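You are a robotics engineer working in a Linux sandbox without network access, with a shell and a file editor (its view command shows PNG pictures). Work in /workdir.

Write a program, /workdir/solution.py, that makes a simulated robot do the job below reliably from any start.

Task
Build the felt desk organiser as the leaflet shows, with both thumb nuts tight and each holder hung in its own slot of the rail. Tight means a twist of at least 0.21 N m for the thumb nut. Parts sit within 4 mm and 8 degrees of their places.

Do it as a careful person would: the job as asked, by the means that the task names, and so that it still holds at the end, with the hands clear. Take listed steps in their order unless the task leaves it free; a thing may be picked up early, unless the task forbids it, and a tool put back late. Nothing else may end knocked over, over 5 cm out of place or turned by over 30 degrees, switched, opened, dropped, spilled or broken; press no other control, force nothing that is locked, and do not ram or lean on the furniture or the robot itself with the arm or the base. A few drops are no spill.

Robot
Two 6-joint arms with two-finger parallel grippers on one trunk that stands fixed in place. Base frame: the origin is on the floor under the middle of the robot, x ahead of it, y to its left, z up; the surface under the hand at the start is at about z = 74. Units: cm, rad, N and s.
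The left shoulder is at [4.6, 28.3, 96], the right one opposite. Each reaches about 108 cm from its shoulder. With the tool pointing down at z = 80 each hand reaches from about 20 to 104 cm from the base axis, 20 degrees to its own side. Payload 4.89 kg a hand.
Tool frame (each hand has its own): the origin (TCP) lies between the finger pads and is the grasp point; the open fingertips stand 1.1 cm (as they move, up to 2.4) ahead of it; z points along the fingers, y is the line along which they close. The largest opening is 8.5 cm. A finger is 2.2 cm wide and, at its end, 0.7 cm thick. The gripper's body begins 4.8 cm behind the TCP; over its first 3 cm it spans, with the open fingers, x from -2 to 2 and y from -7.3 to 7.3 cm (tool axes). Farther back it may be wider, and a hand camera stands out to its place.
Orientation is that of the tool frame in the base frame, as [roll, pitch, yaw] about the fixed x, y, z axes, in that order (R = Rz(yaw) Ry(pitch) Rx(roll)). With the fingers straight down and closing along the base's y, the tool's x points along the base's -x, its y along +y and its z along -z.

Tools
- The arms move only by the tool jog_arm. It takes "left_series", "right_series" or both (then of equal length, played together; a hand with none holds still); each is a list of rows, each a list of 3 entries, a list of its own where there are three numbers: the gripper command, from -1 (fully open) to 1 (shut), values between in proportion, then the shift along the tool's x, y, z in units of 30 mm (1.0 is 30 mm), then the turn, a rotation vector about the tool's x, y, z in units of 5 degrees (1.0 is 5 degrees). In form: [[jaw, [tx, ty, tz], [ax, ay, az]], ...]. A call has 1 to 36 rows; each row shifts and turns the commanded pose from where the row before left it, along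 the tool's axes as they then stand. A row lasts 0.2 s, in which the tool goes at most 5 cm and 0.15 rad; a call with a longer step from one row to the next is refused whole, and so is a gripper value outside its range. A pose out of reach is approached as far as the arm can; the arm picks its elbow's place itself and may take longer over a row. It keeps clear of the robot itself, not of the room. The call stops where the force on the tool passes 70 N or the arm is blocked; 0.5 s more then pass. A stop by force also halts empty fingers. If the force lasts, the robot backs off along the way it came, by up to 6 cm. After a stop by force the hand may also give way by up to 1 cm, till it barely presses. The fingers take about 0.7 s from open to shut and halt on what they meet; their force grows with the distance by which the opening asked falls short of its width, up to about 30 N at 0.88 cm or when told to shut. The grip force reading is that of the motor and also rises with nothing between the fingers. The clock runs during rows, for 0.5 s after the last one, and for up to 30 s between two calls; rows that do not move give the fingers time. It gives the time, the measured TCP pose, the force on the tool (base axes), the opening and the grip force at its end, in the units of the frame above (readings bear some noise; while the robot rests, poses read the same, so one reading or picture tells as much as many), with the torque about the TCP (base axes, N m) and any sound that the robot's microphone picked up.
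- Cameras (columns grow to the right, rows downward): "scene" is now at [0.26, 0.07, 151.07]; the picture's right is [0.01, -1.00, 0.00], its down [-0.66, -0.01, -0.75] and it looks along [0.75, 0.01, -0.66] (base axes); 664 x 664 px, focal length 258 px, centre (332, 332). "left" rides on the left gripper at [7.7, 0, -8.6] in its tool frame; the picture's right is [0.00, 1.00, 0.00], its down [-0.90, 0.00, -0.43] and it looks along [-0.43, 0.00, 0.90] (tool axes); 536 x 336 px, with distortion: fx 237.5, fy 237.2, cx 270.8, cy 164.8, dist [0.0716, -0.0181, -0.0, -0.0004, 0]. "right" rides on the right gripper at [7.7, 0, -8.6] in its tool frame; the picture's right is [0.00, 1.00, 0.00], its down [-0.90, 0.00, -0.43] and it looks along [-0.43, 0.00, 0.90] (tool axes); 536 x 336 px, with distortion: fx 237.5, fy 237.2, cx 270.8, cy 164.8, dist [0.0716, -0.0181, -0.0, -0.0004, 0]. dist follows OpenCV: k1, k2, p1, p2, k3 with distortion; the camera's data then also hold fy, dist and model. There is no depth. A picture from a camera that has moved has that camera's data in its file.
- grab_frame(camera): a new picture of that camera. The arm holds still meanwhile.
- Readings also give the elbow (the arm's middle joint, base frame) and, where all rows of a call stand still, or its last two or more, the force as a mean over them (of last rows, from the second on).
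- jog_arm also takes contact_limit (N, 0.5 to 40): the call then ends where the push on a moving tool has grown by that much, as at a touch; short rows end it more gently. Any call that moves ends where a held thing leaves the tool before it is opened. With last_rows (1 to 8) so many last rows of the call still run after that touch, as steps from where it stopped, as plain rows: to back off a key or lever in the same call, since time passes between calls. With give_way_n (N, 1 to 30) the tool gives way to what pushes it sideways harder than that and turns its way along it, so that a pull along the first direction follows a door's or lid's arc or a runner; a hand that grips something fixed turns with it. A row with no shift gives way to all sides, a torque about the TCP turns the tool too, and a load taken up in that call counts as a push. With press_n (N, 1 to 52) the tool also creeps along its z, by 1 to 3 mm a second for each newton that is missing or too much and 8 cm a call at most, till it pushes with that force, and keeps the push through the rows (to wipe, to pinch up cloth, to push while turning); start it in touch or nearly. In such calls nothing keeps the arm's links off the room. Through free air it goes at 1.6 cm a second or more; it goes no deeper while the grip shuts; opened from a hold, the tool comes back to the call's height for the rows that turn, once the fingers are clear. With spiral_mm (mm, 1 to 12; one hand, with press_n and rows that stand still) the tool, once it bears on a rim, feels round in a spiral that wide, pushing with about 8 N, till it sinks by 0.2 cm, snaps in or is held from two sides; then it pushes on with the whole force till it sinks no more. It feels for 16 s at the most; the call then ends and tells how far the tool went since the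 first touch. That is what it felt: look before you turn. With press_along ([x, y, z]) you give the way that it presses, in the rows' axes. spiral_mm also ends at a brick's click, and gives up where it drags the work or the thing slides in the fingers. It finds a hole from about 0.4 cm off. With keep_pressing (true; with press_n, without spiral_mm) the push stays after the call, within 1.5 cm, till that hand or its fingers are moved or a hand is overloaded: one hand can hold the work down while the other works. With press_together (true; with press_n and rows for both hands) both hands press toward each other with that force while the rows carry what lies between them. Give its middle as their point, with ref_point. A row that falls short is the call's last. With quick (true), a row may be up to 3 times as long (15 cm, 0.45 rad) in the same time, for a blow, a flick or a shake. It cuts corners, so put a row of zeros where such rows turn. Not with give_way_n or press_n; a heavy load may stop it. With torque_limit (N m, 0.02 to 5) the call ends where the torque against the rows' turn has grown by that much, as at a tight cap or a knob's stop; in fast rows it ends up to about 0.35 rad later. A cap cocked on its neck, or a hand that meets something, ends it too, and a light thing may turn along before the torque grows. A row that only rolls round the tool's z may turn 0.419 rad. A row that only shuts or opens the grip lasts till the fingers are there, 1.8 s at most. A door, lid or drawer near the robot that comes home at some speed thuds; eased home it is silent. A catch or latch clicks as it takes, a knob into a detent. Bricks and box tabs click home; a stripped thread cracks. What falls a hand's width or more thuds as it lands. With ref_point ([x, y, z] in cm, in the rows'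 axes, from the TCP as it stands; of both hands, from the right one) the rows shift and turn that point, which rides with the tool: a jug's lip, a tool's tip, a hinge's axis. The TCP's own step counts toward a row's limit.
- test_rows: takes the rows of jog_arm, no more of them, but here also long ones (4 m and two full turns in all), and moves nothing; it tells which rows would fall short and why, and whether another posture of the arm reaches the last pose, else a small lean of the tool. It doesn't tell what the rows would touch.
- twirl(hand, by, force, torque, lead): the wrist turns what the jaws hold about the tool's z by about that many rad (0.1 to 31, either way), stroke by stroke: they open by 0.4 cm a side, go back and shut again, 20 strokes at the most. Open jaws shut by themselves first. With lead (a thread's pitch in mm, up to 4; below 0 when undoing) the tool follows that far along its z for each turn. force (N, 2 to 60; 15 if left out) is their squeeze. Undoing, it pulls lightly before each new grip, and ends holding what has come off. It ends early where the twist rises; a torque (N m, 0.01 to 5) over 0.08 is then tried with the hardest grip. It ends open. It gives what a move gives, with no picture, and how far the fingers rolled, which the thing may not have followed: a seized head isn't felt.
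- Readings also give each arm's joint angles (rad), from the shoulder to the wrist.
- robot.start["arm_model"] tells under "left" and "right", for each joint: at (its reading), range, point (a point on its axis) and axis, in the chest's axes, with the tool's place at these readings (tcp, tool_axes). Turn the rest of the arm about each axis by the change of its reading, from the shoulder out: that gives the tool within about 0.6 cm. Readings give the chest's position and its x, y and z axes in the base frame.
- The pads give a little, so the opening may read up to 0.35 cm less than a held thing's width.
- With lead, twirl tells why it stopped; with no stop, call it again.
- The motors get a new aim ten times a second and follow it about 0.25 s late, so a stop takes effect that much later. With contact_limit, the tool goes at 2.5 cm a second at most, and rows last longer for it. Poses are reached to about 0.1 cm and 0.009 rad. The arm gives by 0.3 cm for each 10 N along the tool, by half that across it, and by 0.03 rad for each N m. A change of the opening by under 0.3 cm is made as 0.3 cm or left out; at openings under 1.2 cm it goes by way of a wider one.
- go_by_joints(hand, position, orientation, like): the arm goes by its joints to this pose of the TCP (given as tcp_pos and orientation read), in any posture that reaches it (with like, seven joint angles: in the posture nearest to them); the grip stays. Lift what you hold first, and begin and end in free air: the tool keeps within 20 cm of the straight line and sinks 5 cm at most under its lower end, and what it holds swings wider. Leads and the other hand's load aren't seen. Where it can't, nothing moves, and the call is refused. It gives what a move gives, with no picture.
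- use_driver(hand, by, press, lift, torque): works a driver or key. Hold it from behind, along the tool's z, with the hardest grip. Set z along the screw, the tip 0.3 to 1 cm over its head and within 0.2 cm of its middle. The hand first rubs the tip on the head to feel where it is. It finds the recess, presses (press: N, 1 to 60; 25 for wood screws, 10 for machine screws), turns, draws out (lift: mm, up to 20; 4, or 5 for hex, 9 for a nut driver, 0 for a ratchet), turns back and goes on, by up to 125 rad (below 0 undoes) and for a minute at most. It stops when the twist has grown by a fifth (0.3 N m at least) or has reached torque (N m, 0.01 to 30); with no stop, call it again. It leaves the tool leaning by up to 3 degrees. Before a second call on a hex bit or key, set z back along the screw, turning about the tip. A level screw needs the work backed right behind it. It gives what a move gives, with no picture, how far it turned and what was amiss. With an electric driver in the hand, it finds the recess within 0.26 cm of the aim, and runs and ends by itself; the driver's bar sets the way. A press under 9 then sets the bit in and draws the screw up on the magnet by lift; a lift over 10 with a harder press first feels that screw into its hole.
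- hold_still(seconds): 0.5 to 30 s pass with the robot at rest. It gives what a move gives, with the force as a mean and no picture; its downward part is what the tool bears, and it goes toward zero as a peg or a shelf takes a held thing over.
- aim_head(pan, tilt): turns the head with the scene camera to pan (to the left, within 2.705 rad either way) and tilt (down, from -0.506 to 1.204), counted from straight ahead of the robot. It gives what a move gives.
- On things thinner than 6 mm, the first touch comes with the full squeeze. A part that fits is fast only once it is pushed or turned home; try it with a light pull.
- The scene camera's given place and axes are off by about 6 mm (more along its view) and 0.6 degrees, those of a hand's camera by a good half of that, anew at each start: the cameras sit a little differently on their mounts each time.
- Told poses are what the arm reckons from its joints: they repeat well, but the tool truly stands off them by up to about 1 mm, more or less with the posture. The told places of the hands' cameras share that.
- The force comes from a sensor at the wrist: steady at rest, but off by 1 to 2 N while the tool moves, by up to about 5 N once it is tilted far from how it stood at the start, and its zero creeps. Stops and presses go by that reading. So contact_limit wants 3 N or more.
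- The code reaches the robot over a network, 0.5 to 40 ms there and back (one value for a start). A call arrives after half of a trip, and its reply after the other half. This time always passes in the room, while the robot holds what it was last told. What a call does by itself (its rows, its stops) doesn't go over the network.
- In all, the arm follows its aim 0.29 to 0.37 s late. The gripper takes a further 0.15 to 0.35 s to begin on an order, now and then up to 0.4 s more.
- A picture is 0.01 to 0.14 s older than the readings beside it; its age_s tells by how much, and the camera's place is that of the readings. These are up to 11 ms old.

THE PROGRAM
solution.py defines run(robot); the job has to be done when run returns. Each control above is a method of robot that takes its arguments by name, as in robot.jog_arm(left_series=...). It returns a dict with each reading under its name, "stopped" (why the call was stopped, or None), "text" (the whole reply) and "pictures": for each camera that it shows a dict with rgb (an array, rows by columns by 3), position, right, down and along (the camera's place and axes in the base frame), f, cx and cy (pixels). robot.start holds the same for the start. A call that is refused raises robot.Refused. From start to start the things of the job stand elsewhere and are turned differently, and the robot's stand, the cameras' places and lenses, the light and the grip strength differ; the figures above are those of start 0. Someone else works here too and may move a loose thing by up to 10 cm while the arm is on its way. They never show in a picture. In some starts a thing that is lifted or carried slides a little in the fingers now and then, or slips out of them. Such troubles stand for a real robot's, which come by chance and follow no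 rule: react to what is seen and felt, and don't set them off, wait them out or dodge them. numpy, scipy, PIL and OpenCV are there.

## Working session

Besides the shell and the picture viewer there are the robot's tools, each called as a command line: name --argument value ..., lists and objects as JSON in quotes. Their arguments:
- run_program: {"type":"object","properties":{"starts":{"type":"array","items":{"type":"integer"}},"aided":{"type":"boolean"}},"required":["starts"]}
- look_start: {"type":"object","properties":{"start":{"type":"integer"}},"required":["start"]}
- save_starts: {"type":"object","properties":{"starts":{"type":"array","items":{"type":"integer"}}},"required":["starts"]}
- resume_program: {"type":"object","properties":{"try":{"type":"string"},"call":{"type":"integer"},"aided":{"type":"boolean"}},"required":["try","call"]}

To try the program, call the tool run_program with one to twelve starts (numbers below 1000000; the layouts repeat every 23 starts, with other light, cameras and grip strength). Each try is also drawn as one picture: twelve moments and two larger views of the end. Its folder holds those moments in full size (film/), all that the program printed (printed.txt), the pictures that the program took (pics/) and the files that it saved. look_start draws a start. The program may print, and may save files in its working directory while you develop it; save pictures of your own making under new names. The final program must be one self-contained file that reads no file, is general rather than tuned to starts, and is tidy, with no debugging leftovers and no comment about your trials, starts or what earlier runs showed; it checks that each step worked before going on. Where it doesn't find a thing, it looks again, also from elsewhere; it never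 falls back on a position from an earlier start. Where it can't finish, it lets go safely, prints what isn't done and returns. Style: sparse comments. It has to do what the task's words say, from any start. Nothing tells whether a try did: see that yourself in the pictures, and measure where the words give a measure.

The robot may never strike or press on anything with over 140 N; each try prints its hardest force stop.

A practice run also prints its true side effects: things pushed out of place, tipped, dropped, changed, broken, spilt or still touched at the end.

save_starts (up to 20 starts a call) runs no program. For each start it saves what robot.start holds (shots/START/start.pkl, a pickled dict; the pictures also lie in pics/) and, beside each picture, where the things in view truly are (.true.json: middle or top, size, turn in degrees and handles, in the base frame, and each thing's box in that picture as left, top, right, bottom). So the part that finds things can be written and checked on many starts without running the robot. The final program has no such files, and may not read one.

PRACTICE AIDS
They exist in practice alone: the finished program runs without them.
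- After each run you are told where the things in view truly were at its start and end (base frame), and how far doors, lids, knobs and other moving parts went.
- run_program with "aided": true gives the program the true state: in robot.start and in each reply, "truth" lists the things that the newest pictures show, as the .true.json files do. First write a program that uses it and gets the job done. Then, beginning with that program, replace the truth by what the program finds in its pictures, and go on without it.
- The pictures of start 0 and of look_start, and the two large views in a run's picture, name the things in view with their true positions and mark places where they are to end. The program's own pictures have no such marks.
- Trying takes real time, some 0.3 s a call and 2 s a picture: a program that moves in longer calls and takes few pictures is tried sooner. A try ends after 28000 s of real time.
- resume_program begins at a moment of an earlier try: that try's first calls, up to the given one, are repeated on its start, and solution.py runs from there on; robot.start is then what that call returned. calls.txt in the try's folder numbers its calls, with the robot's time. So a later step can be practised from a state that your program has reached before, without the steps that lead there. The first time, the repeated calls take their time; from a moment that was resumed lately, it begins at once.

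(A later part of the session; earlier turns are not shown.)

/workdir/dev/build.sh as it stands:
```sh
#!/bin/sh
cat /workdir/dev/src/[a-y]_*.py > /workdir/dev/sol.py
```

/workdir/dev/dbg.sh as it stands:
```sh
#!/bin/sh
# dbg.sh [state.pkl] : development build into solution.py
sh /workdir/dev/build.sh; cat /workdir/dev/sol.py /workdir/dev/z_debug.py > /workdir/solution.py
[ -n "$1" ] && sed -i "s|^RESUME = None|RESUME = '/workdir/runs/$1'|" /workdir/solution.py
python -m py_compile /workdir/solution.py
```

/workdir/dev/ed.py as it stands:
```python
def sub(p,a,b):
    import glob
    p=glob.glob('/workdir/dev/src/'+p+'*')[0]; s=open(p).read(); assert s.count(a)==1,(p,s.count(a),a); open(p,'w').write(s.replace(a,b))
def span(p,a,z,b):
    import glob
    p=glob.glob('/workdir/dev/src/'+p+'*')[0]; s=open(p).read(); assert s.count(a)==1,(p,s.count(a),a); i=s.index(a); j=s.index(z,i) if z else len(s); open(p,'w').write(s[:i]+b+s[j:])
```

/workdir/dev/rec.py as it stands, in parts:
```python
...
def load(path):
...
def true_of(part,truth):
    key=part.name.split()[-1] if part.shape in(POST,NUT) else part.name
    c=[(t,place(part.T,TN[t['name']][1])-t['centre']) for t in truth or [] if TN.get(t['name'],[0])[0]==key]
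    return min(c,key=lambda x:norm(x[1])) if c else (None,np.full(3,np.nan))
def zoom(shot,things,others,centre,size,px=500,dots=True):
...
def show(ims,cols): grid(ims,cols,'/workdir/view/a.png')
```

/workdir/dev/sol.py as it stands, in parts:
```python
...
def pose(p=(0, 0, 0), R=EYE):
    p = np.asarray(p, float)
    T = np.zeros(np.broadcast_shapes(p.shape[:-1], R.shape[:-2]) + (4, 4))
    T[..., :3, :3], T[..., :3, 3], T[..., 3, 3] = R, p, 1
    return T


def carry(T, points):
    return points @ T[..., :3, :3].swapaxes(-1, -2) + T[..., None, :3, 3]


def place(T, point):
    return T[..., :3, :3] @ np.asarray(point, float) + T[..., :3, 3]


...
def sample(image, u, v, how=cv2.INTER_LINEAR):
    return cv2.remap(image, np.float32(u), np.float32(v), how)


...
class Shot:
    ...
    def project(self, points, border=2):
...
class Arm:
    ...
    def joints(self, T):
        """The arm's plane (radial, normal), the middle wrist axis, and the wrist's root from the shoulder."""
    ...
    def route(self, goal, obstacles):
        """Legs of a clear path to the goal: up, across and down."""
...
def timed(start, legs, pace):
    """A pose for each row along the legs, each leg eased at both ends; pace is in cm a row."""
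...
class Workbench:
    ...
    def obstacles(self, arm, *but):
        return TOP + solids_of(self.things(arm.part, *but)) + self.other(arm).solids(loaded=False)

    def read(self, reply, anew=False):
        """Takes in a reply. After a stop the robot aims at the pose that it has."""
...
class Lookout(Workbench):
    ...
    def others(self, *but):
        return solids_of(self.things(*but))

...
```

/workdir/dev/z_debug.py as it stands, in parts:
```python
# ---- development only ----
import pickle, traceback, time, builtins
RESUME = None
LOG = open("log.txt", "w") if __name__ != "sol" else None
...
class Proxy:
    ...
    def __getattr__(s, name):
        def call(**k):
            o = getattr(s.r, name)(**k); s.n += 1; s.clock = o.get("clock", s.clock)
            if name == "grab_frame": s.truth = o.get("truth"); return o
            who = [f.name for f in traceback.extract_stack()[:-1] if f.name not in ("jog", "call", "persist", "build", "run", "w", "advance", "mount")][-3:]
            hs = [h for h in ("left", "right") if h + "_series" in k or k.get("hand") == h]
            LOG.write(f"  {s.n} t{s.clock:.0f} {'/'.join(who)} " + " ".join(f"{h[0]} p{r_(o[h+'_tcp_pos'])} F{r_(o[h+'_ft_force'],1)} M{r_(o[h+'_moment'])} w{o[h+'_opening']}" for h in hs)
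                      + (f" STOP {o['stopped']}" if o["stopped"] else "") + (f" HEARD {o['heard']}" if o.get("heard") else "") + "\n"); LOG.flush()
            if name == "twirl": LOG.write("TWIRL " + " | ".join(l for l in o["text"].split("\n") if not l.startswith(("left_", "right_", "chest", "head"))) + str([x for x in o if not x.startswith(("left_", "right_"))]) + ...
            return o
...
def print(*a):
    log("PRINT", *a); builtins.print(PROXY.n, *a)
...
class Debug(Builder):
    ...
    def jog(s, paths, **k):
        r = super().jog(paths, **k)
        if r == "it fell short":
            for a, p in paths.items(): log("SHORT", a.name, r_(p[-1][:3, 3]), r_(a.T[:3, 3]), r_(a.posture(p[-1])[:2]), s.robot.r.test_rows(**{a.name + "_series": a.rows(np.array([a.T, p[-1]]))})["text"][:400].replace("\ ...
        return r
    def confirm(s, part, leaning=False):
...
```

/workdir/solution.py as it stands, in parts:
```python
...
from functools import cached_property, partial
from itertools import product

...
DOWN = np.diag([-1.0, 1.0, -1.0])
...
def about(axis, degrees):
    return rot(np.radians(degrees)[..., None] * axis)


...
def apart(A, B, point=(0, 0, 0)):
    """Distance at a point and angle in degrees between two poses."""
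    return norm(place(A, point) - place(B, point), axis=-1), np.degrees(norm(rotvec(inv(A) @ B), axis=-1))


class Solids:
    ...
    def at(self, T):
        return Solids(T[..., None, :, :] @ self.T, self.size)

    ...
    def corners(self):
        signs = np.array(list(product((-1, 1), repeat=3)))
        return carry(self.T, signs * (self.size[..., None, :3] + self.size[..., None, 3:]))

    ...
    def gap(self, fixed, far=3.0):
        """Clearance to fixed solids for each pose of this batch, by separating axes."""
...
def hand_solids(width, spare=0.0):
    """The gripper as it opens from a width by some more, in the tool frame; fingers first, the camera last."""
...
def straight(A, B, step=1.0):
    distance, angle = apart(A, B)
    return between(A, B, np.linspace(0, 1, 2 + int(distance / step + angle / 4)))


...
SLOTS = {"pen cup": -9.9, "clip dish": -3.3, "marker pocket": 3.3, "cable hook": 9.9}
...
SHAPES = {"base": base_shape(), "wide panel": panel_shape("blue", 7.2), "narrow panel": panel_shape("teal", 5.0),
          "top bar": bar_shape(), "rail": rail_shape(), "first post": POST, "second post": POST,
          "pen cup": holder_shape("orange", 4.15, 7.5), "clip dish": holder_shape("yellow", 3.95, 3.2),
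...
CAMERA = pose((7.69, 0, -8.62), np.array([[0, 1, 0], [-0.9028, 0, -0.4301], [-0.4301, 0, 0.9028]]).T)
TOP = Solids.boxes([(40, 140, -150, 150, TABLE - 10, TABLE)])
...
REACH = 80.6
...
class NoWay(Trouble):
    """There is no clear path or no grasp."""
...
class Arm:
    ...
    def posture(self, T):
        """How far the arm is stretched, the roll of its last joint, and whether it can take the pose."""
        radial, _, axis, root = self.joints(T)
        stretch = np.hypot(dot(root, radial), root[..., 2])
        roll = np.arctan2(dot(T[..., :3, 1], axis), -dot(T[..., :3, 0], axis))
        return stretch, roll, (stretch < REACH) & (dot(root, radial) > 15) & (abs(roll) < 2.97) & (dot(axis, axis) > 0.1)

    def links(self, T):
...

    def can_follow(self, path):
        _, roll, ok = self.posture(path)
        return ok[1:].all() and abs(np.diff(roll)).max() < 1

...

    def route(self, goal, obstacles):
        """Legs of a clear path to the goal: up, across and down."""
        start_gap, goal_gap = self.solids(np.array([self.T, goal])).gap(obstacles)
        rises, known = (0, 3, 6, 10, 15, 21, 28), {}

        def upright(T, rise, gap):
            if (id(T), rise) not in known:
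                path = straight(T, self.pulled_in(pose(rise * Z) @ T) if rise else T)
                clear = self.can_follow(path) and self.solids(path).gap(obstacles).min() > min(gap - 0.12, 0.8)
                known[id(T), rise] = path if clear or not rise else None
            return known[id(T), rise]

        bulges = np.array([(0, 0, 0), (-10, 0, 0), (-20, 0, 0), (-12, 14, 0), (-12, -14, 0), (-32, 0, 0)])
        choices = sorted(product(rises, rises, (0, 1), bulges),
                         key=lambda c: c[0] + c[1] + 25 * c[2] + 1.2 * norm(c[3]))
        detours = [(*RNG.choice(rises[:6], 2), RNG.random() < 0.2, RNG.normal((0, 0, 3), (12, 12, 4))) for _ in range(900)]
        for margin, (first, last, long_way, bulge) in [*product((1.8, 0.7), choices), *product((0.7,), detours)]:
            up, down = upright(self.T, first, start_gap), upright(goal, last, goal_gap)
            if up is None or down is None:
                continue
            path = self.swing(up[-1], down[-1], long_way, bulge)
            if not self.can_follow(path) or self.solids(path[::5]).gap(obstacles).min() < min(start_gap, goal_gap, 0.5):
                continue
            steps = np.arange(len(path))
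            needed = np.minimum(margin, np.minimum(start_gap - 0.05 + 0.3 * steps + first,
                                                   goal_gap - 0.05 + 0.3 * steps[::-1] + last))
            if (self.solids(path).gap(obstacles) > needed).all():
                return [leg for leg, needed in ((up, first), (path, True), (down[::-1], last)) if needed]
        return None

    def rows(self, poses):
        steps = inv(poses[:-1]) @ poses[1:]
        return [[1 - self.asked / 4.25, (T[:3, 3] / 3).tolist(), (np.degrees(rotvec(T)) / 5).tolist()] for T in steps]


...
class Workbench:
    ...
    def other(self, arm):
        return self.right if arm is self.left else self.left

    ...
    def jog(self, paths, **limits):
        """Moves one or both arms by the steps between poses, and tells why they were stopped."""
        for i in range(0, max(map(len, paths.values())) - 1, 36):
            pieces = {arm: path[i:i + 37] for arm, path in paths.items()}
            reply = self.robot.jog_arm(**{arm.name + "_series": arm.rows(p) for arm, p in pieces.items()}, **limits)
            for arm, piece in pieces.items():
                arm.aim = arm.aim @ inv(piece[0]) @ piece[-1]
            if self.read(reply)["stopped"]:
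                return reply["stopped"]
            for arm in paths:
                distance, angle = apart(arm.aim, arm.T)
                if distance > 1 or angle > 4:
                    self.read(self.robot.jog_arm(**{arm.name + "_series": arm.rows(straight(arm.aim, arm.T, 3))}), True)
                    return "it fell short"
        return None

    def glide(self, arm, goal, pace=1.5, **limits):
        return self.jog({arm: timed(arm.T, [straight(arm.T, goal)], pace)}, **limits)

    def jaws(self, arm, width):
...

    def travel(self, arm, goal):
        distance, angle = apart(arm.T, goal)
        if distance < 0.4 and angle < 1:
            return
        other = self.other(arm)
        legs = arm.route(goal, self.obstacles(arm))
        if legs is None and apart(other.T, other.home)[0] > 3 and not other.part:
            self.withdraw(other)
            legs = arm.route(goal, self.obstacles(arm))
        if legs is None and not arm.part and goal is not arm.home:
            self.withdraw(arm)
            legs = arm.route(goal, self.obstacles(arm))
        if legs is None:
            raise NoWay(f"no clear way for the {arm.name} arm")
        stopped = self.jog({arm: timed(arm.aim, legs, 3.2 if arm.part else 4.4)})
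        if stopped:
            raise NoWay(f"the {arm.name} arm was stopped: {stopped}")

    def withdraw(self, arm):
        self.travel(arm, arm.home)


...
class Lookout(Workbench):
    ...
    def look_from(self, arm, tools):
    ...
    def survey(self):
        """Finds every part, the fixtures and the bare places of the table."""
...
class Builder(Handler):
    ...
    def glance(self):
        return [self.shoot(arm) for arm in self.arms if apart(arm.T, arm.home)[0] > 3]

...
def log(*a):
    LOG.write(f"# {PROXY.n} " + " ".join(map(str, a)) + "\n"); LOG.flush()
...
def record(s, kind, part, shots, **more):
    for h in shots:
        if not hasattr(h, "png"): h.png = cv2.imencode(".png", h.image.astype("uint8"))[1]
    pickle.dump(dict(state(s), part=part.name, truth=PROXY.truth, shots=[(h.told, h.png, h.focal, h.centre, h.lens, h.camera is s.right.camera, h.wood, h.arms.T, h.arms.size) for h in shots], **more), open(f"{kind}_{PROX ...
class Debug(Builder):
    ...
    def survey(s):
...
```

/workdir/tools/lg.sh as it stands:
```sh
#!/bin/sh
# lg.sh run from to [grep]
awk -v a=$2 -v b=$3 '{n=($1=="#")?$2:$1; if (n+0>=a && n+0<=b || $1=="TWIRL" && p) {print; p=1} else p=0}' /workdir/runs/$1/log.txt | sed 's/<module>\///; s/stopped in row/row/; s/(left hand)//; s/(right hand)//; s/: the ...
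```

View /workdir/view/a.png

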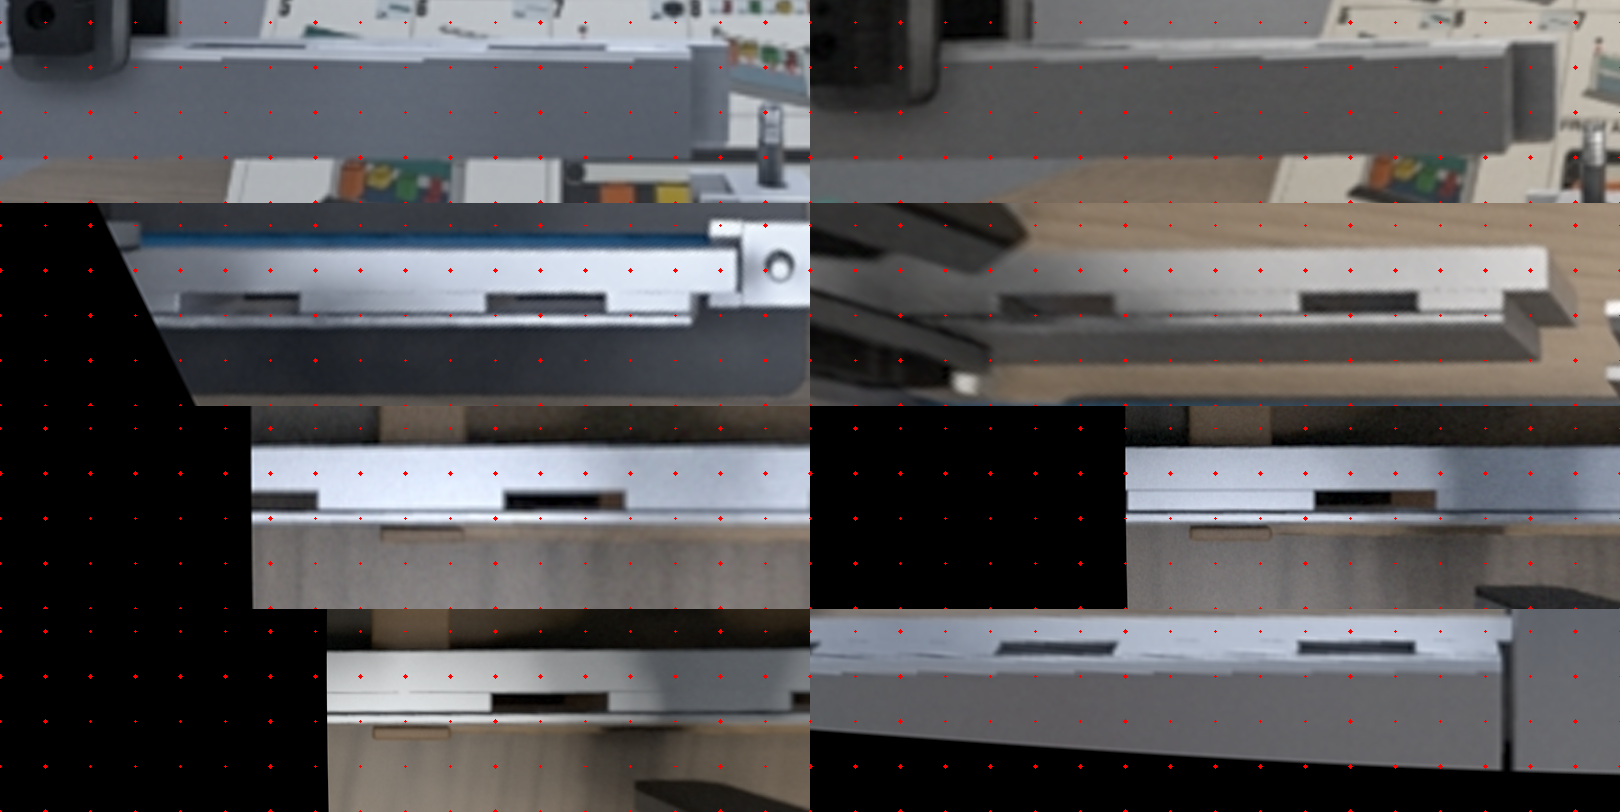

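```bash
cd /workdir/dev; cat >> rec.py <<'E'
def ortho(h,T,o,u,v,ru,rv,sc=45,gamma=.8):
    a,b=np.meshgrid(ru[0]+np.arange(int((ru[1]-ru[0])*sc))/sc,rv[1]-np.arange(int((rv[1]-rv[0])*sc))/sc)
    P=carry(T,(np.array(o)+a[...,None]*u+b[...,None]*v).reshape(-1,3)); uv=h.project(P)[0].reshape(a.shape+(2,))
    im=sample(h.image,uv[...,0],uv[...,1],cv2.INTER_CUBIC).clip(0,255); im=(255*(im/255)**gamma).astype('uint8').copy()
    for x in range(int(np.ceil(ru[0])),int(ru[1])+1):
        for y in range(int(np.ceil(rv[0])),int(rv[1])+1): cv2.circle(im,(int((x-ru[0])*sc),int((rv[1]-y)*sc)),1+(y==0 or x%5==0),(0,255,255),-1)
    return im
E
cd ..; tools/lg.sh 015_start4 388 420 | cut -c1-220 | sed 's/base moved[^e]*e[^e]*err/B err/'; cd dev; cat > t6.py <<'E'
from rec import *
ims=[]
for f in sorted(glob.glob('/workdir/runs/015_start4/refit_04*.pkl'))[:3]:
    s,part,shots,st=load(f); t,e=true_of(part,st['truth']); part.T=pose(-e)@part.T
    print(f[14:],t['tilt'],[carry(inv(part.T),h.eye[None])[0].round().tolist() for h in shots])
    ims+=[zoom(h,[part,s.base],s.others(part,s.base),place(part.T,(0,.3,3)),4,400,0) for h in shots]
show(ims,4)
E
python t6.py
```

```text
# 388 refit cable hook n1 seen 0.82 moved [0.06,0.01,-0.0] 0.1deg err[0.01,0.02,-0.0] yaw-60.1/-60.0 tilt0.0/0
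  389 t1161 take/glide r p[80.36,-33.22,81.67] F[0.4,-0.4,0.6] M[0.04,0.08,0.03] w5.85
  390 t1164 take/glide r p[81.56,-32.6,76.75] F[-0.4,-0.3,-0.2] M[0.04,-0.04,0.02] w5.85
# 391 refit cable hook n1 seen 0.64 moved [0.03,0.04,0.0] 0.5deg err[0.04,0.06,0.0] yaw-59.5/-60.0 tilt0.0/0
  392 t1165 take/settle/glide r p[81.44,-32.61,76.89] F[0.6,-0.3,-0.7] M[0.05,0.06,0.02] w5.85
  393 t1166 take/settle/glide r p[81.55,-32.59,76.75] F[-0.1,0.4,-0.1] M[-0.05,-0.02,-0.02] w5.85
  394 t1168 take/jaws r p[81.55,-32.6,76.74] F[0.0,0.6,-0.2] M[-0.08,-0.01,-0.01] w2.81
  395 t1170 insert/lift/glide r p[81.53,-32.61,78.17] F[-0.9,-0.1,-0.4] M[0.02,-0.13,-0.01] w2.81
  396 t1174 insert/travel r p[71.66,-13.46,85.07] F[-0.1,-0.4,-0.5] M[0.04,-0.02,0.02] w2.81
# 401 refit cable hook n3 seen 0.57 moved [-0.11,0.06,0.17] 1.3deg err[-0.1,0.07,0.15] yaw-87.0/-87.0 tilt1.2/0 B err[-0.1,0.06,0.18] yaw-87.1/-87.0 tilt0.3/0 off [-0.01,-1.38,2.04] 1.5
  402 t1186 insert/glide r p[71.73,-13.37,84.85] F[-0.9,-0.2,-0.2] M[0.04,-0.1,0.0] w2.81
  403 t1188 insert/settle/glide r p[72.94,-13.46,84.64] F[-2.8,-0.7,-0.4] M[0.07,0.05,0.07] w2.81
  404 t1189 insert/settle/glide r p[72.97,-13.39,84.64] F[-3.9,-1.6,0.3] M[0.05,-0.03,0.04] w2.81
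  405 t1191 insert/glide r p[72.97,-13.4,84.41] F[-3.3,-0.7,0.1] M[0.1,-0.01,0.07] w2.81 STOP row 7  limit
  406 t1192 insert/glide r p[72.97,-13.39,85.7] F[-5.5,-1.3,-2.1] M[-0.03,0.26,-0.01] w2.81
# 406 PRINT the cable hook did not go in
# 406 plan cable hook right mount cost 0.1 tool z[0.28,0.01,-0.96] x[-0.96,-0.05,-0.28] at [0.1,-2.9,2.6]
  408 t1200 insert/travel r p[71.89,-13.5,84.85] F[-0.2,-0.6,-0.9] M[0.07,-0.05,0.03] w2.81
# 412 SHORT left [53.06,-20.86,94.41] [14.06,-8.48,112.33] [64.93,-1.17] left hand would fall short: row 1 (row 1: the arm would meet the other arm; short by 36.5 cm and 2.059 rad; no clear posture reaches the last pose 
# 413 refit cable hook n2 seen 0.57 moved [-0.05,-0.04,0.02] 1.1deg err[-0.11,0.03,0.1] yaw-86.7/-87.0 tilt1.4/2 B err[-0.09,0.03,0.19] yaw-87.0/-87.0 tilt0.3/0 off [0.01,-1.21,1.87] 1.
  414 t1216 insert/glide r p[71.76,-13.47,84.79] F[-0.7,-0.3,-0.7] M[0.05,-0.11,0.03] w2.81
  415 t1218 insert/settle/glide r p[73.0,-13.42,84.67] F[-3.6,-0.4,-0.4] M[0.01,-0.05,-0.02] w2.81
  416 t1218 insert/settle/glide r p[73.0,-13.39,84.64] F[-7.5,-2.1,-0.2] M[0.01,0.0,-0.06] w2.81
  417 t1219 insert/settle/glide r p[73.01,-13.38,84.63] F[-10.3,-0.6,0.4] M[0.02,0.03,-0.03] w2.81
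  418 t1222 insert/glide r p[73.15,-13.4,83.82] F[-3.7,-0.5,0.7] M[0.04,0.15,0.01] w2.81 STOP row 13  limit
  419 t1224 insert/glide r p[73.14,-13.37,85.07] F[-8.0,-0.1,-4.1] M[-0.05,0.24,0.04] w2.81
# 419 PRINT the cable hook did not go in
# 419 plan cable hook right mount cost 0.1 tool z[0.26,0.01,-0.97] x[-0.96,-0.06,-0.26] at [0.0,-2.8,2.6]
  420 t1227 insert/travel r p[72.07,-13.46,84.82] F[-0.2,0.5,-0.3] M[-0.08,-0.04,0.0] w2.81
015_start4/refit_0401.pkl 0 [[-12.0, -2.0, 25.0], [-2.0, -34.0, 10.0], [-0.0, -13.0, 9.0]]
015_start4/refit_0413.pkl 2 [[-12.0, -2.0, 25.0], [-0.0, -13.0, 9.0]]
015_start4/refit_0425.pkl 8 [[-13.0, -2.0, 25.0], [-2.0, -34.0, 10.0], [-0.0, -13.0, 9.0]]
```

View /workdir/view/a.png

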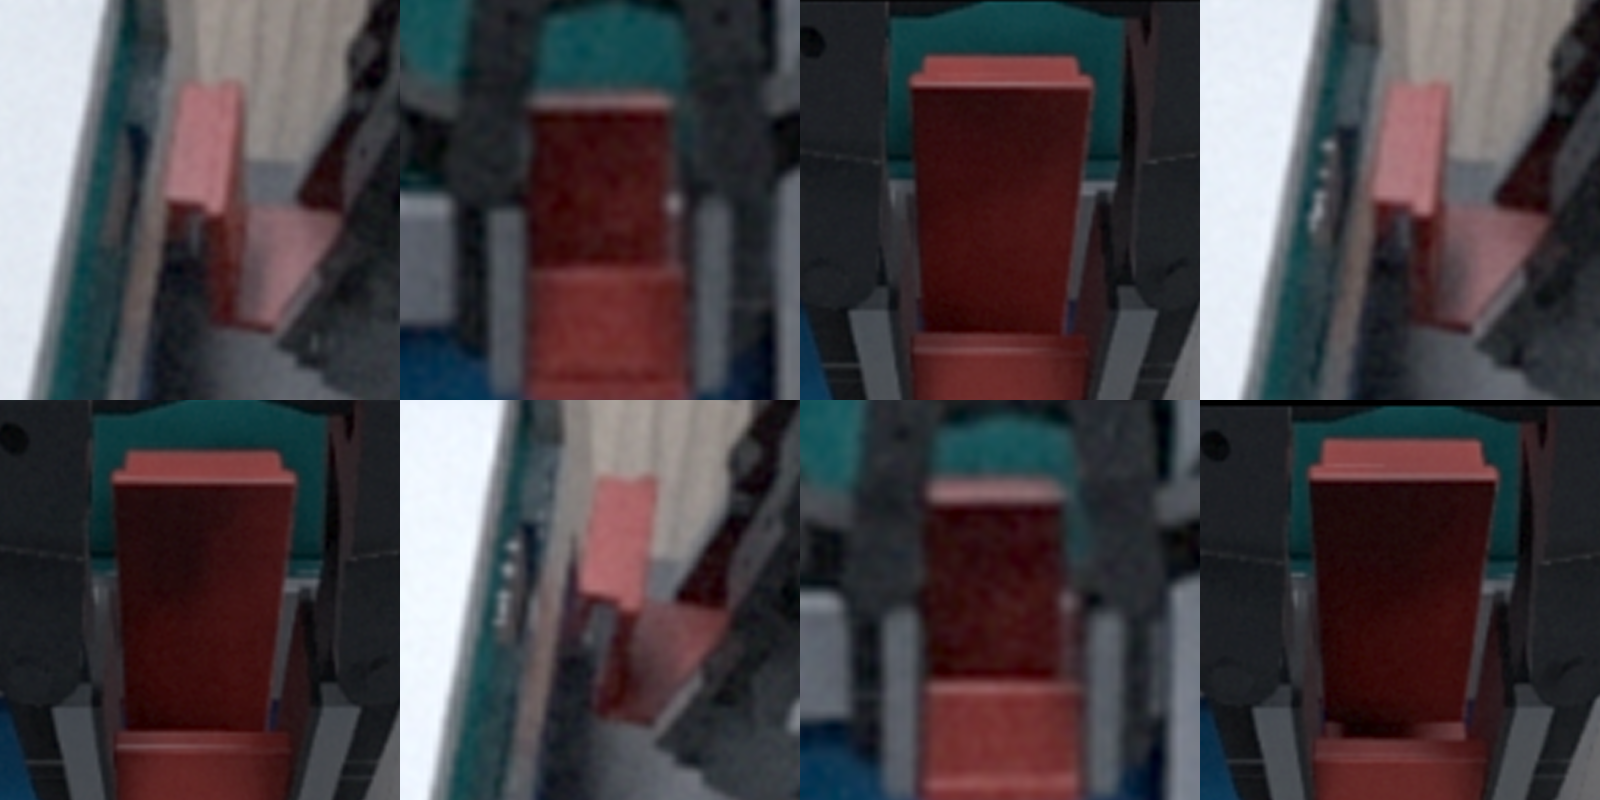

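```bash
cd /workdir; cat > dev/x_close.py <<'E'
def best_view(s, target, heading, dip):
    best = None
    for arm in s.arms:
        d, off, roll, dh = np.array(list(product((8, 9, 10, 11, 12, 14, 16, 19), (0, 10, 20, 28), (0, 180), (0, -8, 8)))).T
        R = about(Z, heading + dh) @ about(Y, dip - 64.5 + 0 * d) @ DOWN @ CAMERA[:3, :3] @ about(Z, roll)
        tools = pose(target - R[:, :, 2] * d[:, None], R @ about(X, -off)) @ inv(CAMERA)
        st, ro, ok = arm.posture(tools)
        ok &= (st < REACH - 1) & (abs(ro) < 2.7) & (tools[:, 2, 2] < -0.1)
        ok &= (arm.links(tools) + hand_solids(8.5).at(tools)).gap(TOP + s.others()) > 1.0
        c = np.where(ok, d + .05 * off + .1 * abs(dh), 999); i = c.argmin()
        if c[i] < 999 and (best is None or c[i] < best[0]): best = c[i], arm, tools[i]
    return best
def build(s):
    s.site = None; s.survey()
    a = s.left
    for goal in (pose(Z) @ a.T, pose(-90 * Y) @ a.T, pose(60 * X) @ a.T):
        o = s.robot.r.test_rows(left_series=a.rows(straight(a.T, goal, 10))); log("TEST", [k for k in o], o["text"][:300].replace("\n", " | "))
    jobs = []
    rail = s.parts["rail"]
    for x in (-10.15, 3.4):
        jobs += [(rail, (x, -.7, 2.4), 90, 80), (rail, (x, -.7, 2.4), 90, 35)]
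    jobs += [(rail, (13, -.7, 2.4), 180, 50), (rail, (13, -.7, 2.4), 130, 25), (s.parts["second post"], (1.3, 0, 15.3), 180, 40), (s.parts["second post"], (1.3, 0, 15.3), 180, 85)]
    for n in SLOTS:
        p = s.parts[n]; h = p.shape.corners[:, 2].max()
        jobs += [(p, (0, .6, h - 1), hd, dp) for hd, dp in ((-90, 14), (0, 14), (180, 14), (0, 85))]
    for p, pt, hd, dp in jobs:
        b = best_view(s, place(p.T, pt), hd + np.degrees(np.arctan2(p.T[1, 0], p.T[0, 0])), dp)
        if not b: continue
        s.withdraw(s.other(b[1])); shots = s.look_from(b[1], [b[2]])
        if shots: record(s, "close", p, shots, pt=pt); log(p.name, pt, hd, dp, b[0])
Debug.build = build
E
sh dev/dbg.sh 014_start0/st_0179.pkl; cat dev/x_close.py >> solution.py; sed -n '178,180p' runs/014_start0/calls.txt; wc -l runs/014_start0/calls.txt
```

```text
178 382.5 s grab_frame
179 382.6 s grab_frame
180 387.0 s jog_arm
358 runs/014_start0/calls.txt
```

resume_program --try "014_start0" --call 179 --aided true

```text
start 0: the program ran to its end; ended at 480 s after 35 calls; force stops 0; side effects: none; picture: runs/016_start0/film.png
truly, at the start (base frame, cm): organiser base middle [88.2, -3.3, 83.0], turned -99.0 degrees; grooved post middle [94.9, -28.8, 83.4], turned -97.0 degrees; grooved post middle [94.1, -35.3, 83.4], turned -97.0 degrees; wide felt panel middle [87.8, 37.0, 78.4], turned 3.0 degrees; narrow felt panel middle [88.0, 32.6, 77.3], turned 3.0 degrees; slotted rail middle [88.2, 27.7, 76.0], turned 3.0 degrees; top bar middle [78.8, 20.4, 74.5], turned 0.0 degrees; pen cup middle [77.5, -34.7, 77.7], turned -103.0 degrees; clip dish middle [70.0, 12.1, 75.6], turned 168.0 degrees; marker pocket middle [67.9, -16.9, 76.7], turned 174.0 degrees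; cable hook middle [69.3, 3.2, 76.5], turned -14.0 degrees; thumb nut middle [63.9, -31.2, 74.8], turned 176.0 degrees; thumb nut middle [73.2, -5.2, 74.8], turned 82.0 degrees; peg holder middle [94.5, -31.9, 76.0], turned -97.0 degrees; slotted holder middle [88.0, 32.6, 75.1], turned -87.0 degrees
truly, at the end (base frame, cm): organiser base middle [79.4, -1.2, 83.0], turned -90.0 degrees; grooved post middle [81.2, 13.9, 82.5], turned -90.0 degrees; grooved post middle [81.1, -16.4, 82.5], turned 90.0 degrees; wide felt panel middle [81.2, -1.3, 79.1], turned -90.0 degrees; narrow felt panel middle [88.0, 32.6, 77.3], turned 3.0 degrees; slotted rail middle [80.8, -1.1, 83.9], turned -90.0 degrees; top bar middle [78.8, 20.4, 74.5], turned 0.0 degrees; pen cup middle [77.5, -34.7, 77.7], turned -103.0 degrees; clip dish middle [70.0, 12.1, 75.6], turned 168.0 degrees; marker pocket middle [67.9, -16.9, 76.7], turned 174.0 degrees; cable hook middle [69.3, 3.2, 76.5], turned -14.0 degrees; thumb nut middle [63.9, -31.2, 74.8], turned 176.0 degrees; thumb nut middle [66.0, -6.6, 74.8], turned -176.0 degrees; peg holder middle [94.5, -31.9, 76.0], turned -97.0 degrees; blue flag middle [83.5, -65.6, 78.9], turned 90.0 degrees; welcome sign middle [78.8, -66.0, 77.0], turned -90.0 degrees
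^^^^^^
  File "solution.py", line 1163, in look_from
    self.travel(arm, T)
    ~~~~~~~~~~~^^^^^^^^
  File "solution.py", line 1112, in travel
    stopped = self.jog({arm: timed(arm.aim, legs, 3.2 if arm.part else 4.4)})
  File "solution.py", line 1946, in jog
    r = super().jog(paths, **k)
  File "solution.py", line 1087, in jog
    self.read(self.robot.jog_arm(**{arm.name + "_series": arm.rows(straight(arm.aim, arm.T, 3))}), True)
              ~~~~~~~~~~~~~~~~~~^^^^^^^^^^^^^^^^^^^^^^^^^^^^^^^^^^^^^^^^^^^^^^^^^^^^^^^^^^^^^^^^^
  File "solution.py", line 1894, in call
    o = getattr(s.r, name)(**k); s.n += 1; s.clock = o.get("clock", s.clock)
           ~~~~~~~~~~~~^^
Refused: the rows must be a list of 1 to 36 entries

calls 210 clock 480 wall 103 cpu 1
```

```bash
cd /workdir; grep -E '^#' runs/016_start0/log.txt | cut -c1-420 | head -16; tail -22 runs/016_start0/log.txt | head -3 | cut -c1-200; grep -E '^  2(0[6-9]|1)' runs/016_start0/log.txt | cut -c1-200; ls runs/016_start0
```

```text
# 179 TEST ['stopped', 'text', 'every row is in reach', 'truth', 'pictures'] every row is in reach
# 179 TEST ['stopped', 'text', 'left hand would fall short', 'truth', 'pictures'] left hand would fall short: row 1, 2, 3, 4, 5, 6, 7, 8, 9, 10 (row 1: joint 3 at its end (1 is at the shoulder); short by 1.1 cm and 0.0 rad; no clear posture reaches the last pose from here)
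# 179 TEST ['stopped', 'text', 'left hand would fall short', 'truth', 'pictures'] left hand would fall short: row 1, 2, 3, 4, 5, 6, 7 (row 1: joint 3 at its end (1 is at the shoulder); short by 3.7 cm and 0.0 rad; no clear posture reaches the last pose from here)
# 183 rail (-10.15, -0.7, 2.4) 90 80 8.5
# 186 rail (-10.15, -0.7, 2.4) 90 35 12.8
# 189 rail (3.4, -0.7, 2.4) 90 80 9.0
# 192 rail (3.4, -0.7, 2.4) 90 35 8.0
# 195 rail (13, -0.7, 2.4) 180 50 8.5
# 199 rail (13, -0.7, 2.4) 130 25 10.4
# 202 second post (1.3, 0, 15.3) 180 40 8.0
# 205 second post (1.3, 0, 15.3) 180 85 8.0
# 208 pen cup (0, 0.6, np.float64(6.5)) 0 14 8.5
# 210 Traceback (most recent call last):
  File "solution.py", line 2016, in build
    s.withdraw(s.other(b[1])); shots = s.look_from(b[1], [b[2]])
                                       ~~~~~~~~~~~^^^^^^^^^^^^^^
  206 t472 <module>/withdraw/travel l p[50.03, 41.79, 110.36] F[0.3, 0.5, 0.5] M[-0.07, 0.03, 0.0] w8.53
  207 t477 <module>/look_from/travel r p[78.89, -38.67, 84.99] F[0.7, 1.8, 0.7] M[0.01, 0.03, -0.06] w8.53
  209 t478 <module>/withdraw/travel l p[50.06, 41.78, 110.35] F[0.2, -0.1, -0.5] M[0.01, 0.01, 0.0] w8.53
  210 t480 <module>/look_from/travel r p[78.96, -37.78, 87.68] F[-0.4, 2.1, 0.1] M[-0.12, 0.0, 0.0] w8.53
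calls.txt
close_0183.pkl
close_0186.pkl
close_0189.pkl
close_0192.pkl
close_0195.pkl
close_0199.pkl
close_0202.pkl
close_0205.pkl
close_0208.pkl
film
film.png
log.txt
pics
printed.txt
solution.py
```

```bash
cd /workdir; tail -4 runs/016_start0/calls.txt; grep -E '^(  |# )(329|33[0-4]|36[2-8]|40[89]|41[0-2]) ' runs/015_start4/log.txt | cut -c1-330; cd dev; cat > t6.py <<'E'
from rec import *
exec(open('x_close.py').read().split('def build')[0])
s,p,shots,st=load('016_start0/close_0208.pkl')
b=best_view(s,place(p.T,(0,.6,6.5)),180+np.degrees(np.arctan2(p.T[1,0],p.T[0,0])),14); a=b[1]; print(a.name,b[2].round(2),a.T.round(2))
legs=a.route(b[2],s.obstacles(a)); P=timed(a.aim,legs,4.4); print(len(P),[len(l) for l in legs]); print(np.c_[P[:,:3,3],a.posture(P)[0],a.posture(P)[1],norm(a.joints(P)[2],axis=1)].round(2)[::3])
E
python t6.py
```

```text
210 477.0 s jog_arm
211 477.0 s grab_frame
212 478.0 s jog_arm
213 480.3 s jog_arm
  329 t694 watch/look_from/jaws r p[50.18, -41.82, 110.34] F[-0.5, 0.2, -0.3] M[-0.04, -0.05, -0.01] w8.5
  330 t699 watch/look_from/travel r p[30.52, -6.06, 102.44] F[-0.9, 0.2, -1.1] M[-0.16, -0.15, 0.15] w8.5
  331 t700 watch/look_from/travel r p[30.39, -6.07, 102.46] F[-0.9, 0.4, -1.8] M[-0.23, -0.11, 0.16] w8.5
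# 331 SHORT right [68.54, 18.4, 96.75] [30.39, -6.07, 102.46] [77.27, -1.6] right hand would fall short: row 1 (row 1: the arm would meet the other arm; short by 45.7 cm and 1.082 rad; another posture of the arm reaches the last pose)
  332 t701 watch/look_from/travel r p[30.36, -6.07, 102.64] F[-1.1, 0.6, -1.7] M[-0.24, -0.15, 0.17] w8.5
# 332 PRINT the rows must be a list of 1 to 36 entries
# 332 plan first nut left mount cost 0.7 tool z[0.01, 0.0, -1.0] x[-0.05, 1.0, 0.0] at [-0.0, 0.0, 2.8]
  333 t702 watch/look_from/travel r p[30.49, -6.08, 102.64] F[-1.1, 0.0, -1.4] M[-0.16, -0.15, 0.15] w8.5
  334 t702 watch/look_from/travel r p[30.49, -6.07, 102.64] F[-1.0, 0.4, -1.4] M[-0.21, -0.13, 0.15] w8.5
# 334 SHORT right [68.52, 18.39, 96.79] [30.49, -6.07, 102.64] [77.25, -1.6] right hand would fall short: row 1 (row 1: the arm would meet the other arm; short by 45.6 cm and 1.082 rad; another posture of the arm reaches the last pose)
  362 t933 watch/look_from/travel l p[65.49, -18.09, 97.47] F[-3.7, 0.8, 2.5] M[-0.16, 0.05, -0.32] w8.5
  363 t935 watch/look_from/travel l p[61.74, -14.59, 98.44] F[-2.9, 0.1, 2.1] M[-0.09, -0.02, -0.24] w8.5
# 363 SHORT left [68.64, -22.11, 96.66] [61.74, -14.59, 98.44] [73.96, 2.22] left hand would fall short: row 1 (row 1: the arm would meet the robot's body; short by 5.2 cm and 0.192 rad; another posture of the arm reaches the last pose)
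  364 t938 watch/look_from/travel l p[49.63, -13.19, 98.95] F[-1.5, -1.0, 1.9] M[-0.07, 0.0, -0.13] w8.5
# 364 PRINT the rows must be a list of 1 to 36 entries
# 364 plan second nut right mount cost 0.7 tool z[0.0, 0.0, -1.0] x[-0.06, 1.0, -0.0] at [-0.0, 0.0, 2.8]
  365 t939 watch/look_from/travel l p[49.65, -13.17, 98.93] F[-1.5, -1.0, 1.7] M[-0.05, 0.0, -0.11] w8.5
  366 t940 watch/look_from/travel l p[49.65, -13.17, 98.93] F[-1.6, -1.2, 2.0] M[-0.06, -0.02, -0.13] w8.5
# 366 SHORT left [68.63, -22.11, 96.69] [49.65, -13.17, 98.93] [73.96, 2.22] left hand would fall short: row 1 (row 1: the arm would meet the robot's body; short by 5.7 cm and 0.262 rad; another posture of the arm reaches the last pose)
  367 t941 watch/look_from/travel l p[49.65, -13.17, 98.93] F[-1.5, -0.8, 2.0] M[-0.1, 0.01, -0.13] w8.5
# 367 PRINT the rows must be a list of 1 to 36 entries
# 367 plan second nut right mount cost 0.7 tool z[0.0, 0.0, -1.0] x[-0.06, 1.0, -0.0] at [-0.0, 0.0, 2.8]
  368 t942 watch/look_from/travel l p[50.74, -12.87, 98.63] F[-1.7, -1.5, 2.0] M[-0.05, -0.06, -0.19] w8.5
  408 t1200 <module>/insert/travel r p[71.89, -13.5, 84.85] F[-0.2, -0.6, -0.9] M[0.07, -0.05, 0.03] w2.81
  409 t1205 watch/look_from/travel l p[71.7, -1.9, 96.11] F[1.9, -0.6, -0.5] M[-0.02, 0.14, -0.2] w8.46
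  411 t1209 watch/look_from/travel l p[32.04, -10.36, 97.02] F[1.1, -1.0, 1.2] M[0.16, 0.17, 0.02] w8.5
  412 t1215 watch/look_from/travel l p[14.06, -8.48, 112.33] F[5.2, -3.3, -2.4] M[-0.02, 0.5, -0.76] w8.46
# 412 SHORT left [53.06, -20.86, 94.41] [14.06, -8.48, 112.33] [64.93, -1.17] left hand would fall short: row 1 (row 1: the arm would meet the other arm; short by 36.5 cm and 2.059 rad; no clear posture reaches the last pose from here; it does with the tool turned by [-0.122, -0.052, -0.227] rad about the base axes)
right [[ -0.11  -0.97   0.2   80.59]
 [ -0.48   0.23   0.85 -31.82]
 [ -0.87   0.    -0.49  84.89]
 [  0.     0.     0.     1.  ]] [[  0.11   0.97  -0.2   78.89]
 [  0.47  -0.23  -0.85 -38.67]
 [ -0.87   0.    -0.49  84.99]
 [  0.     0.     0.     1.  ]]
36 [5, 46]
[[ 78.89 -38.67  84.99  72.04   2.23   0.58]
 [ 78.95 -38.42  87.88  69.59   2.08   0.54]
 [ 79.05 -38.01  87.69  64.94   1.75   0.49]
 [ 79.18 -37.49  87.46  60.22   1.28   0.5 ]
 [ 79.34 -36.84  87.16  56.19   0.78   0.62]
 [ 79.53 -36.08  86.82  51.96   0.39   0.83]
 [ 79.74 -35.25  86.44  48.24   0.1    0.99]
 [ 79.95 -34.41  86.06  46.94  -0.16   0.96]
 [ 80.14 -33.65  85.71  48.25  -0.45   0.79]
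 [ 80.3  -33.    85.42  50.66  -0.8    0.62]
 [ 80.43 -32.48  85.19  53.42  -1.19   0.52]
 [ 80.53 -32.07  85.    56.79  -1.56   0.49]]
```

```bash
cd /workdir/dev; cat > t6.py <<'E'
from rec import *
ims=[]
for f in sorted(glob.glob('/workdir/runs/'+sys.argv[1]+'/close_*.pkl'))[int(sys.argv[2]):int(sys.argv[3])]:
    s,part,shots,st=load(f); h=shots[0]
    ims+=[zoom(h,[part],s.others(part),place(part.T,st['pt']),2.6,400,0)]
show(ims,4 if len(ims)>9 else 3)
E
python t6.py 016_start0 0 9
```

```text
(no output)
```

View /workdir/view/a.png

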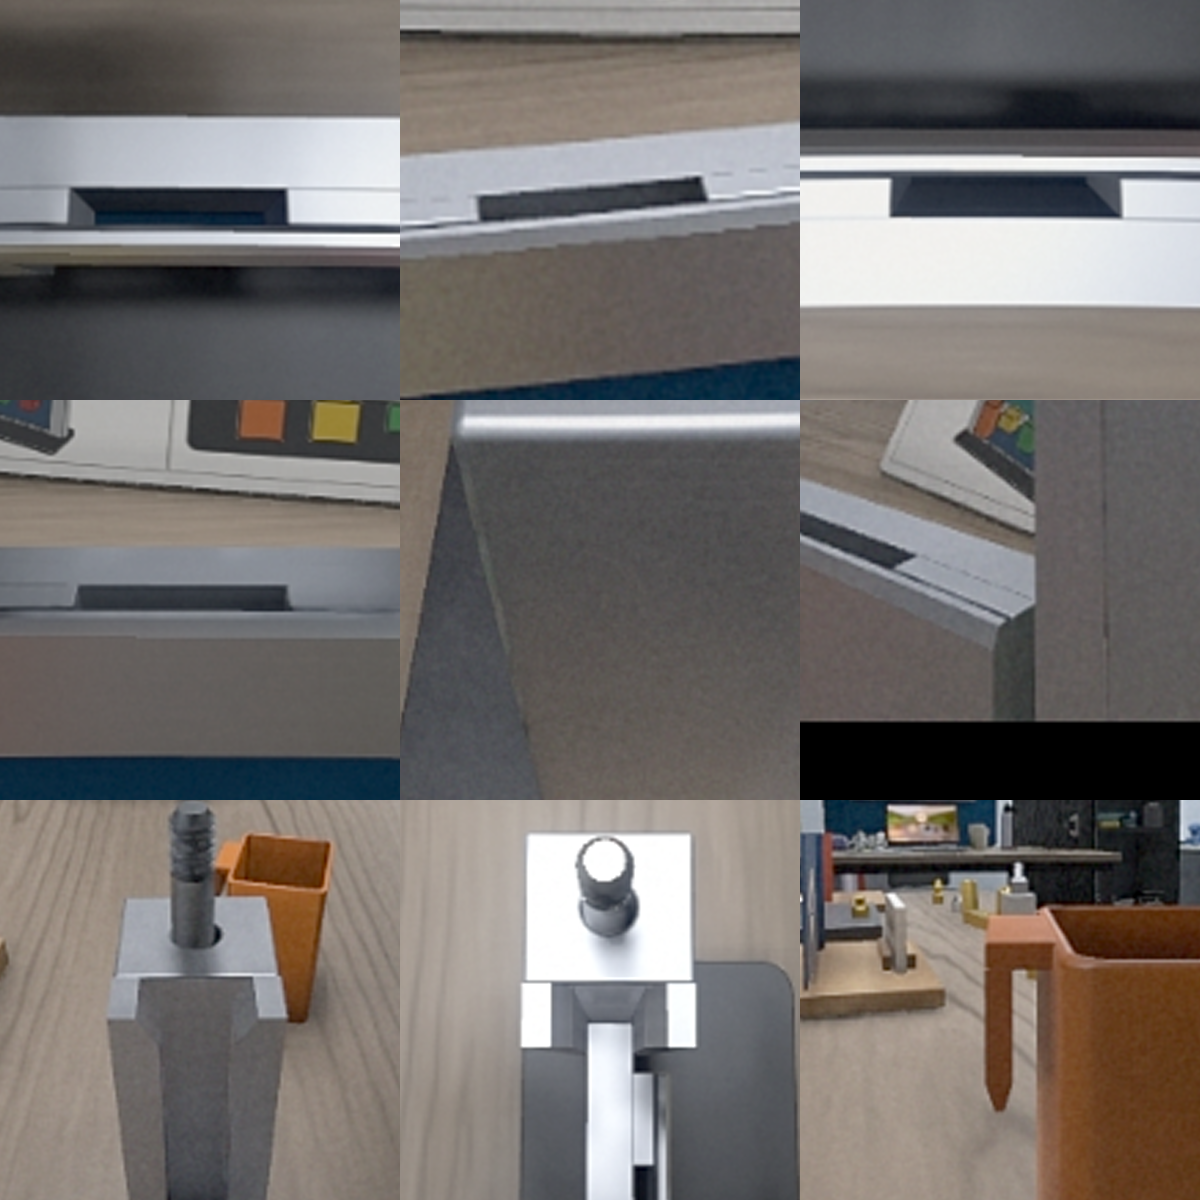

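```bash
cd /workdir/dev; python - <<'E'
from ed import *
span('d_','            for arm in paths:\n                distance, angle = apart(arm.aim','    def glide(','''            for arm in paths:
                distance, angle = apart(arm.aim, arm.T)
                if distance > 1.5 or angle > 5:
                    orientation = Rotation.from_matrix(arm.T[:3, :3]).as_euler("xyz")
                    self.read(self.robot.go_by_joints(hand=arm.name, position=arm.T[:3, 3].tolist(),
                                                      orientation=orientation.tolist()), True)
                    return "it fell short"
        return None

''')
span('d_','    def travel(','    def withdraw(','''    def find_way(self, arm, goal):
        """A path that is clear of the things and that the robot says it can follow, or None."""
        for legs in islice(arm.routes(goal, self.obstacles(arm)), 0, 40, 1):
            path = timed(arm.aim, legs, 3.2 if arm.part else 4.4)
            rows = arm.rows(path[np.linspace(0, len(path) - 1, min(len(path), 37)).astype(int)])
            if "fall short" not in self.robot.test_rows(**{arm.name + "_series": rows})["text"]:
                return path
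        return None

    def travel(self, arm, goal, insist=True):
        distance, angle = apart(arm.T, goal)
        if distance < 0.5 and angle < 1.5:
            return
        other, path = self.other(arm), self.find_way(arm, goal)
        for idle in (other, arm):
            if path is None and insist and not idle.part and goal is not arm.home and not idle.is_home():
                self.withdraw(idle)
                path = self.find_way(arm, goal)
        stopped = "it has no clear way" if path is None else self.jog({arm: path})
        if stopped:
            raise NoWay(f"the {arm.name} arm did not get there: {stopped}")

''')
sub('d_','''    def route(self, goal, obstacles):
        """Legs of a clear path to the goal: up, across and down."""''','''    def routes(self, goal, obstacles):
        """Clear paths to the goal, the shorter first, as their legs: up, across and down."""''')
sub('d_','''                return [leg for leg, needed in ((up, first), (path, True), (down[::-1], last)) if needed]
        return None
''','''                yield [leg for leg, needed in ((up, first), (path, True), (down[::-1], last)) if needed]
''')
sub('d_','''    def can_follow(''','''    def is_home(self):
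        return apart(self.T, self.home)[0] < 3

    def can_follow(''')
sub('a_','from itertools import product','from itertools import islice, product')
sub('g_','if apart(arm.T, arm.home)[0] > 3]','if not arm.is_home()]')
E
python - <<'E'
p='/workdir/dev/z_debug.py'; s=open(p).read()
s=s.replace('''            o = getattr(s.r, name)(**k); s.n += 1;''','''            o = getattr(s.r, name)(**k)
            if name == "test_rows":
                if "fall short" in o["text"]: LOG.write(f"# {s.n} TEST " + re.sub(r"(\\d+, )+", "..", o["text"])[:200] + "\\n")
                return o
            s.text = o["text"]; s.n += 1;''').replace("import pickle,","import re, pickle,")
s=s.replace('''s.robot.r.test_rows(**{a.name + "_series": a.rows(np.array([a.T, p[-1]]))})["text"][:400].replace("\\n", " | "))''','''"")''')
s=s.replace('''            if name == "twirl":''','''            extra = [x for x in o if not x.startswith(("left_", "right_", "chest", "head")) and x not in ("stopped", "text", "clock", "truth", "pictures", "heard")]
            if extra and name != "twirl": LOG.write(f"# {s.n} EXTRA " + str({x: o[x] for x in extra})[:400] + "\\n")
            if name == "twirl":''').replace(''' + str([x for x in o if not x.startswith(("left_", "right_"))])''','')
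open(p,'w').write(s)
E
sed -i 's/^    for p, pt, hd, dp in jobs:/    for p, pt, hd, dp in jobs[8:]:/; /^    a = s.left/,+2d' x_close.py; cd ..; sh dev/dbg.sh 014_start0/st_0179.pkl; cat dev/x_close.py >> solution.py
```

```text
(no output)
```

resume_program --try "014_start0" --call 179 --aided true

```text
start 0: the program ran to its end; ended at 489 s after 133 calls; force stops 0; side effects: none; picture: runs/017_start0/film.png
truly, at the start (base frame, cm): organiser base middle [88.2, -3.3, 83.0], turned -99.0 degrees; grooved post middle [94.9, -28.8, 83.4], turned -97.0 degrees; grooved post middle [94.1, -35.3, 83.4], turned -97.0 degrees; wide felt panel middle [87.8, 37.0, 78.4], turned 3.0 degrees; narrow felt panel middle [88.0, 32.6, 77.3], turned 3.0 degrees; slotted rail middle [88.2, 27.7, 76.0], turned 3.0 degrees; top bar middle [78.8, 20.4, 74.5], turned 0.0 degrees; pen cup middle [77.5, -34.7, 77.7], turned -103.0 degrees; clip dish middle [70.0, 12.1, 75.6], turned 168.0 degrees; marker pocket middle [67.9, -16.9, 76.7], turned 174.0 degrees; cable hook middle [69.3, 3.2, 76.5], turned -14.0 degrees; thumb nut middle [63.9, -31.2, 74.8], turned 176.0 degrees; thumb nut middle [73.2, -5.2, 74.8], turned 82.0 degrees; peg holder middle [94.5, -31.9, 76.0], turned -97.0 degrees; slotted holder middle [88.0, 32.6, 75.1], turned -87.0 degrees
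truly, at the end (base frame, cm): organiser base middle [79.4, -1.2, 83.0], turned -90.0 degrees; grooved post middle [81.2, 13.9, 82.5], turned -90.0 degrees; grooved post middle [81.1, -16.4, 82.5], turned 90.0 degrees; wide felt panel middle [81.2, -1.3, 79.1], turned -90.0 degrees; narrow felt panel middle [88.0, 32.6, 77.3], turned 3.0 degrees; slotted rail middle [80.8, -1.1, 83.9], turned -90.0 degrees; top bar middle [78.8, 20.4, 74.5], turned 0.0 degrees; clip dish middle [70.0, 12.1, 75.6], turned 168.0 degrees; marker pocket middle [67.9, -16.9, 76.7], turned 174.0 degrees; cable hook middle [69.3, 3.2, 76.5], turned -14.0 degrees; thumb nut middle [66.0, -6.6, 74.8], turned -176.0 degrees; slotted holder middle [88.0, 32.6, 75.1], turned -87.0 degrees
calls 213 clock 489 wall 215 cpu 3
```

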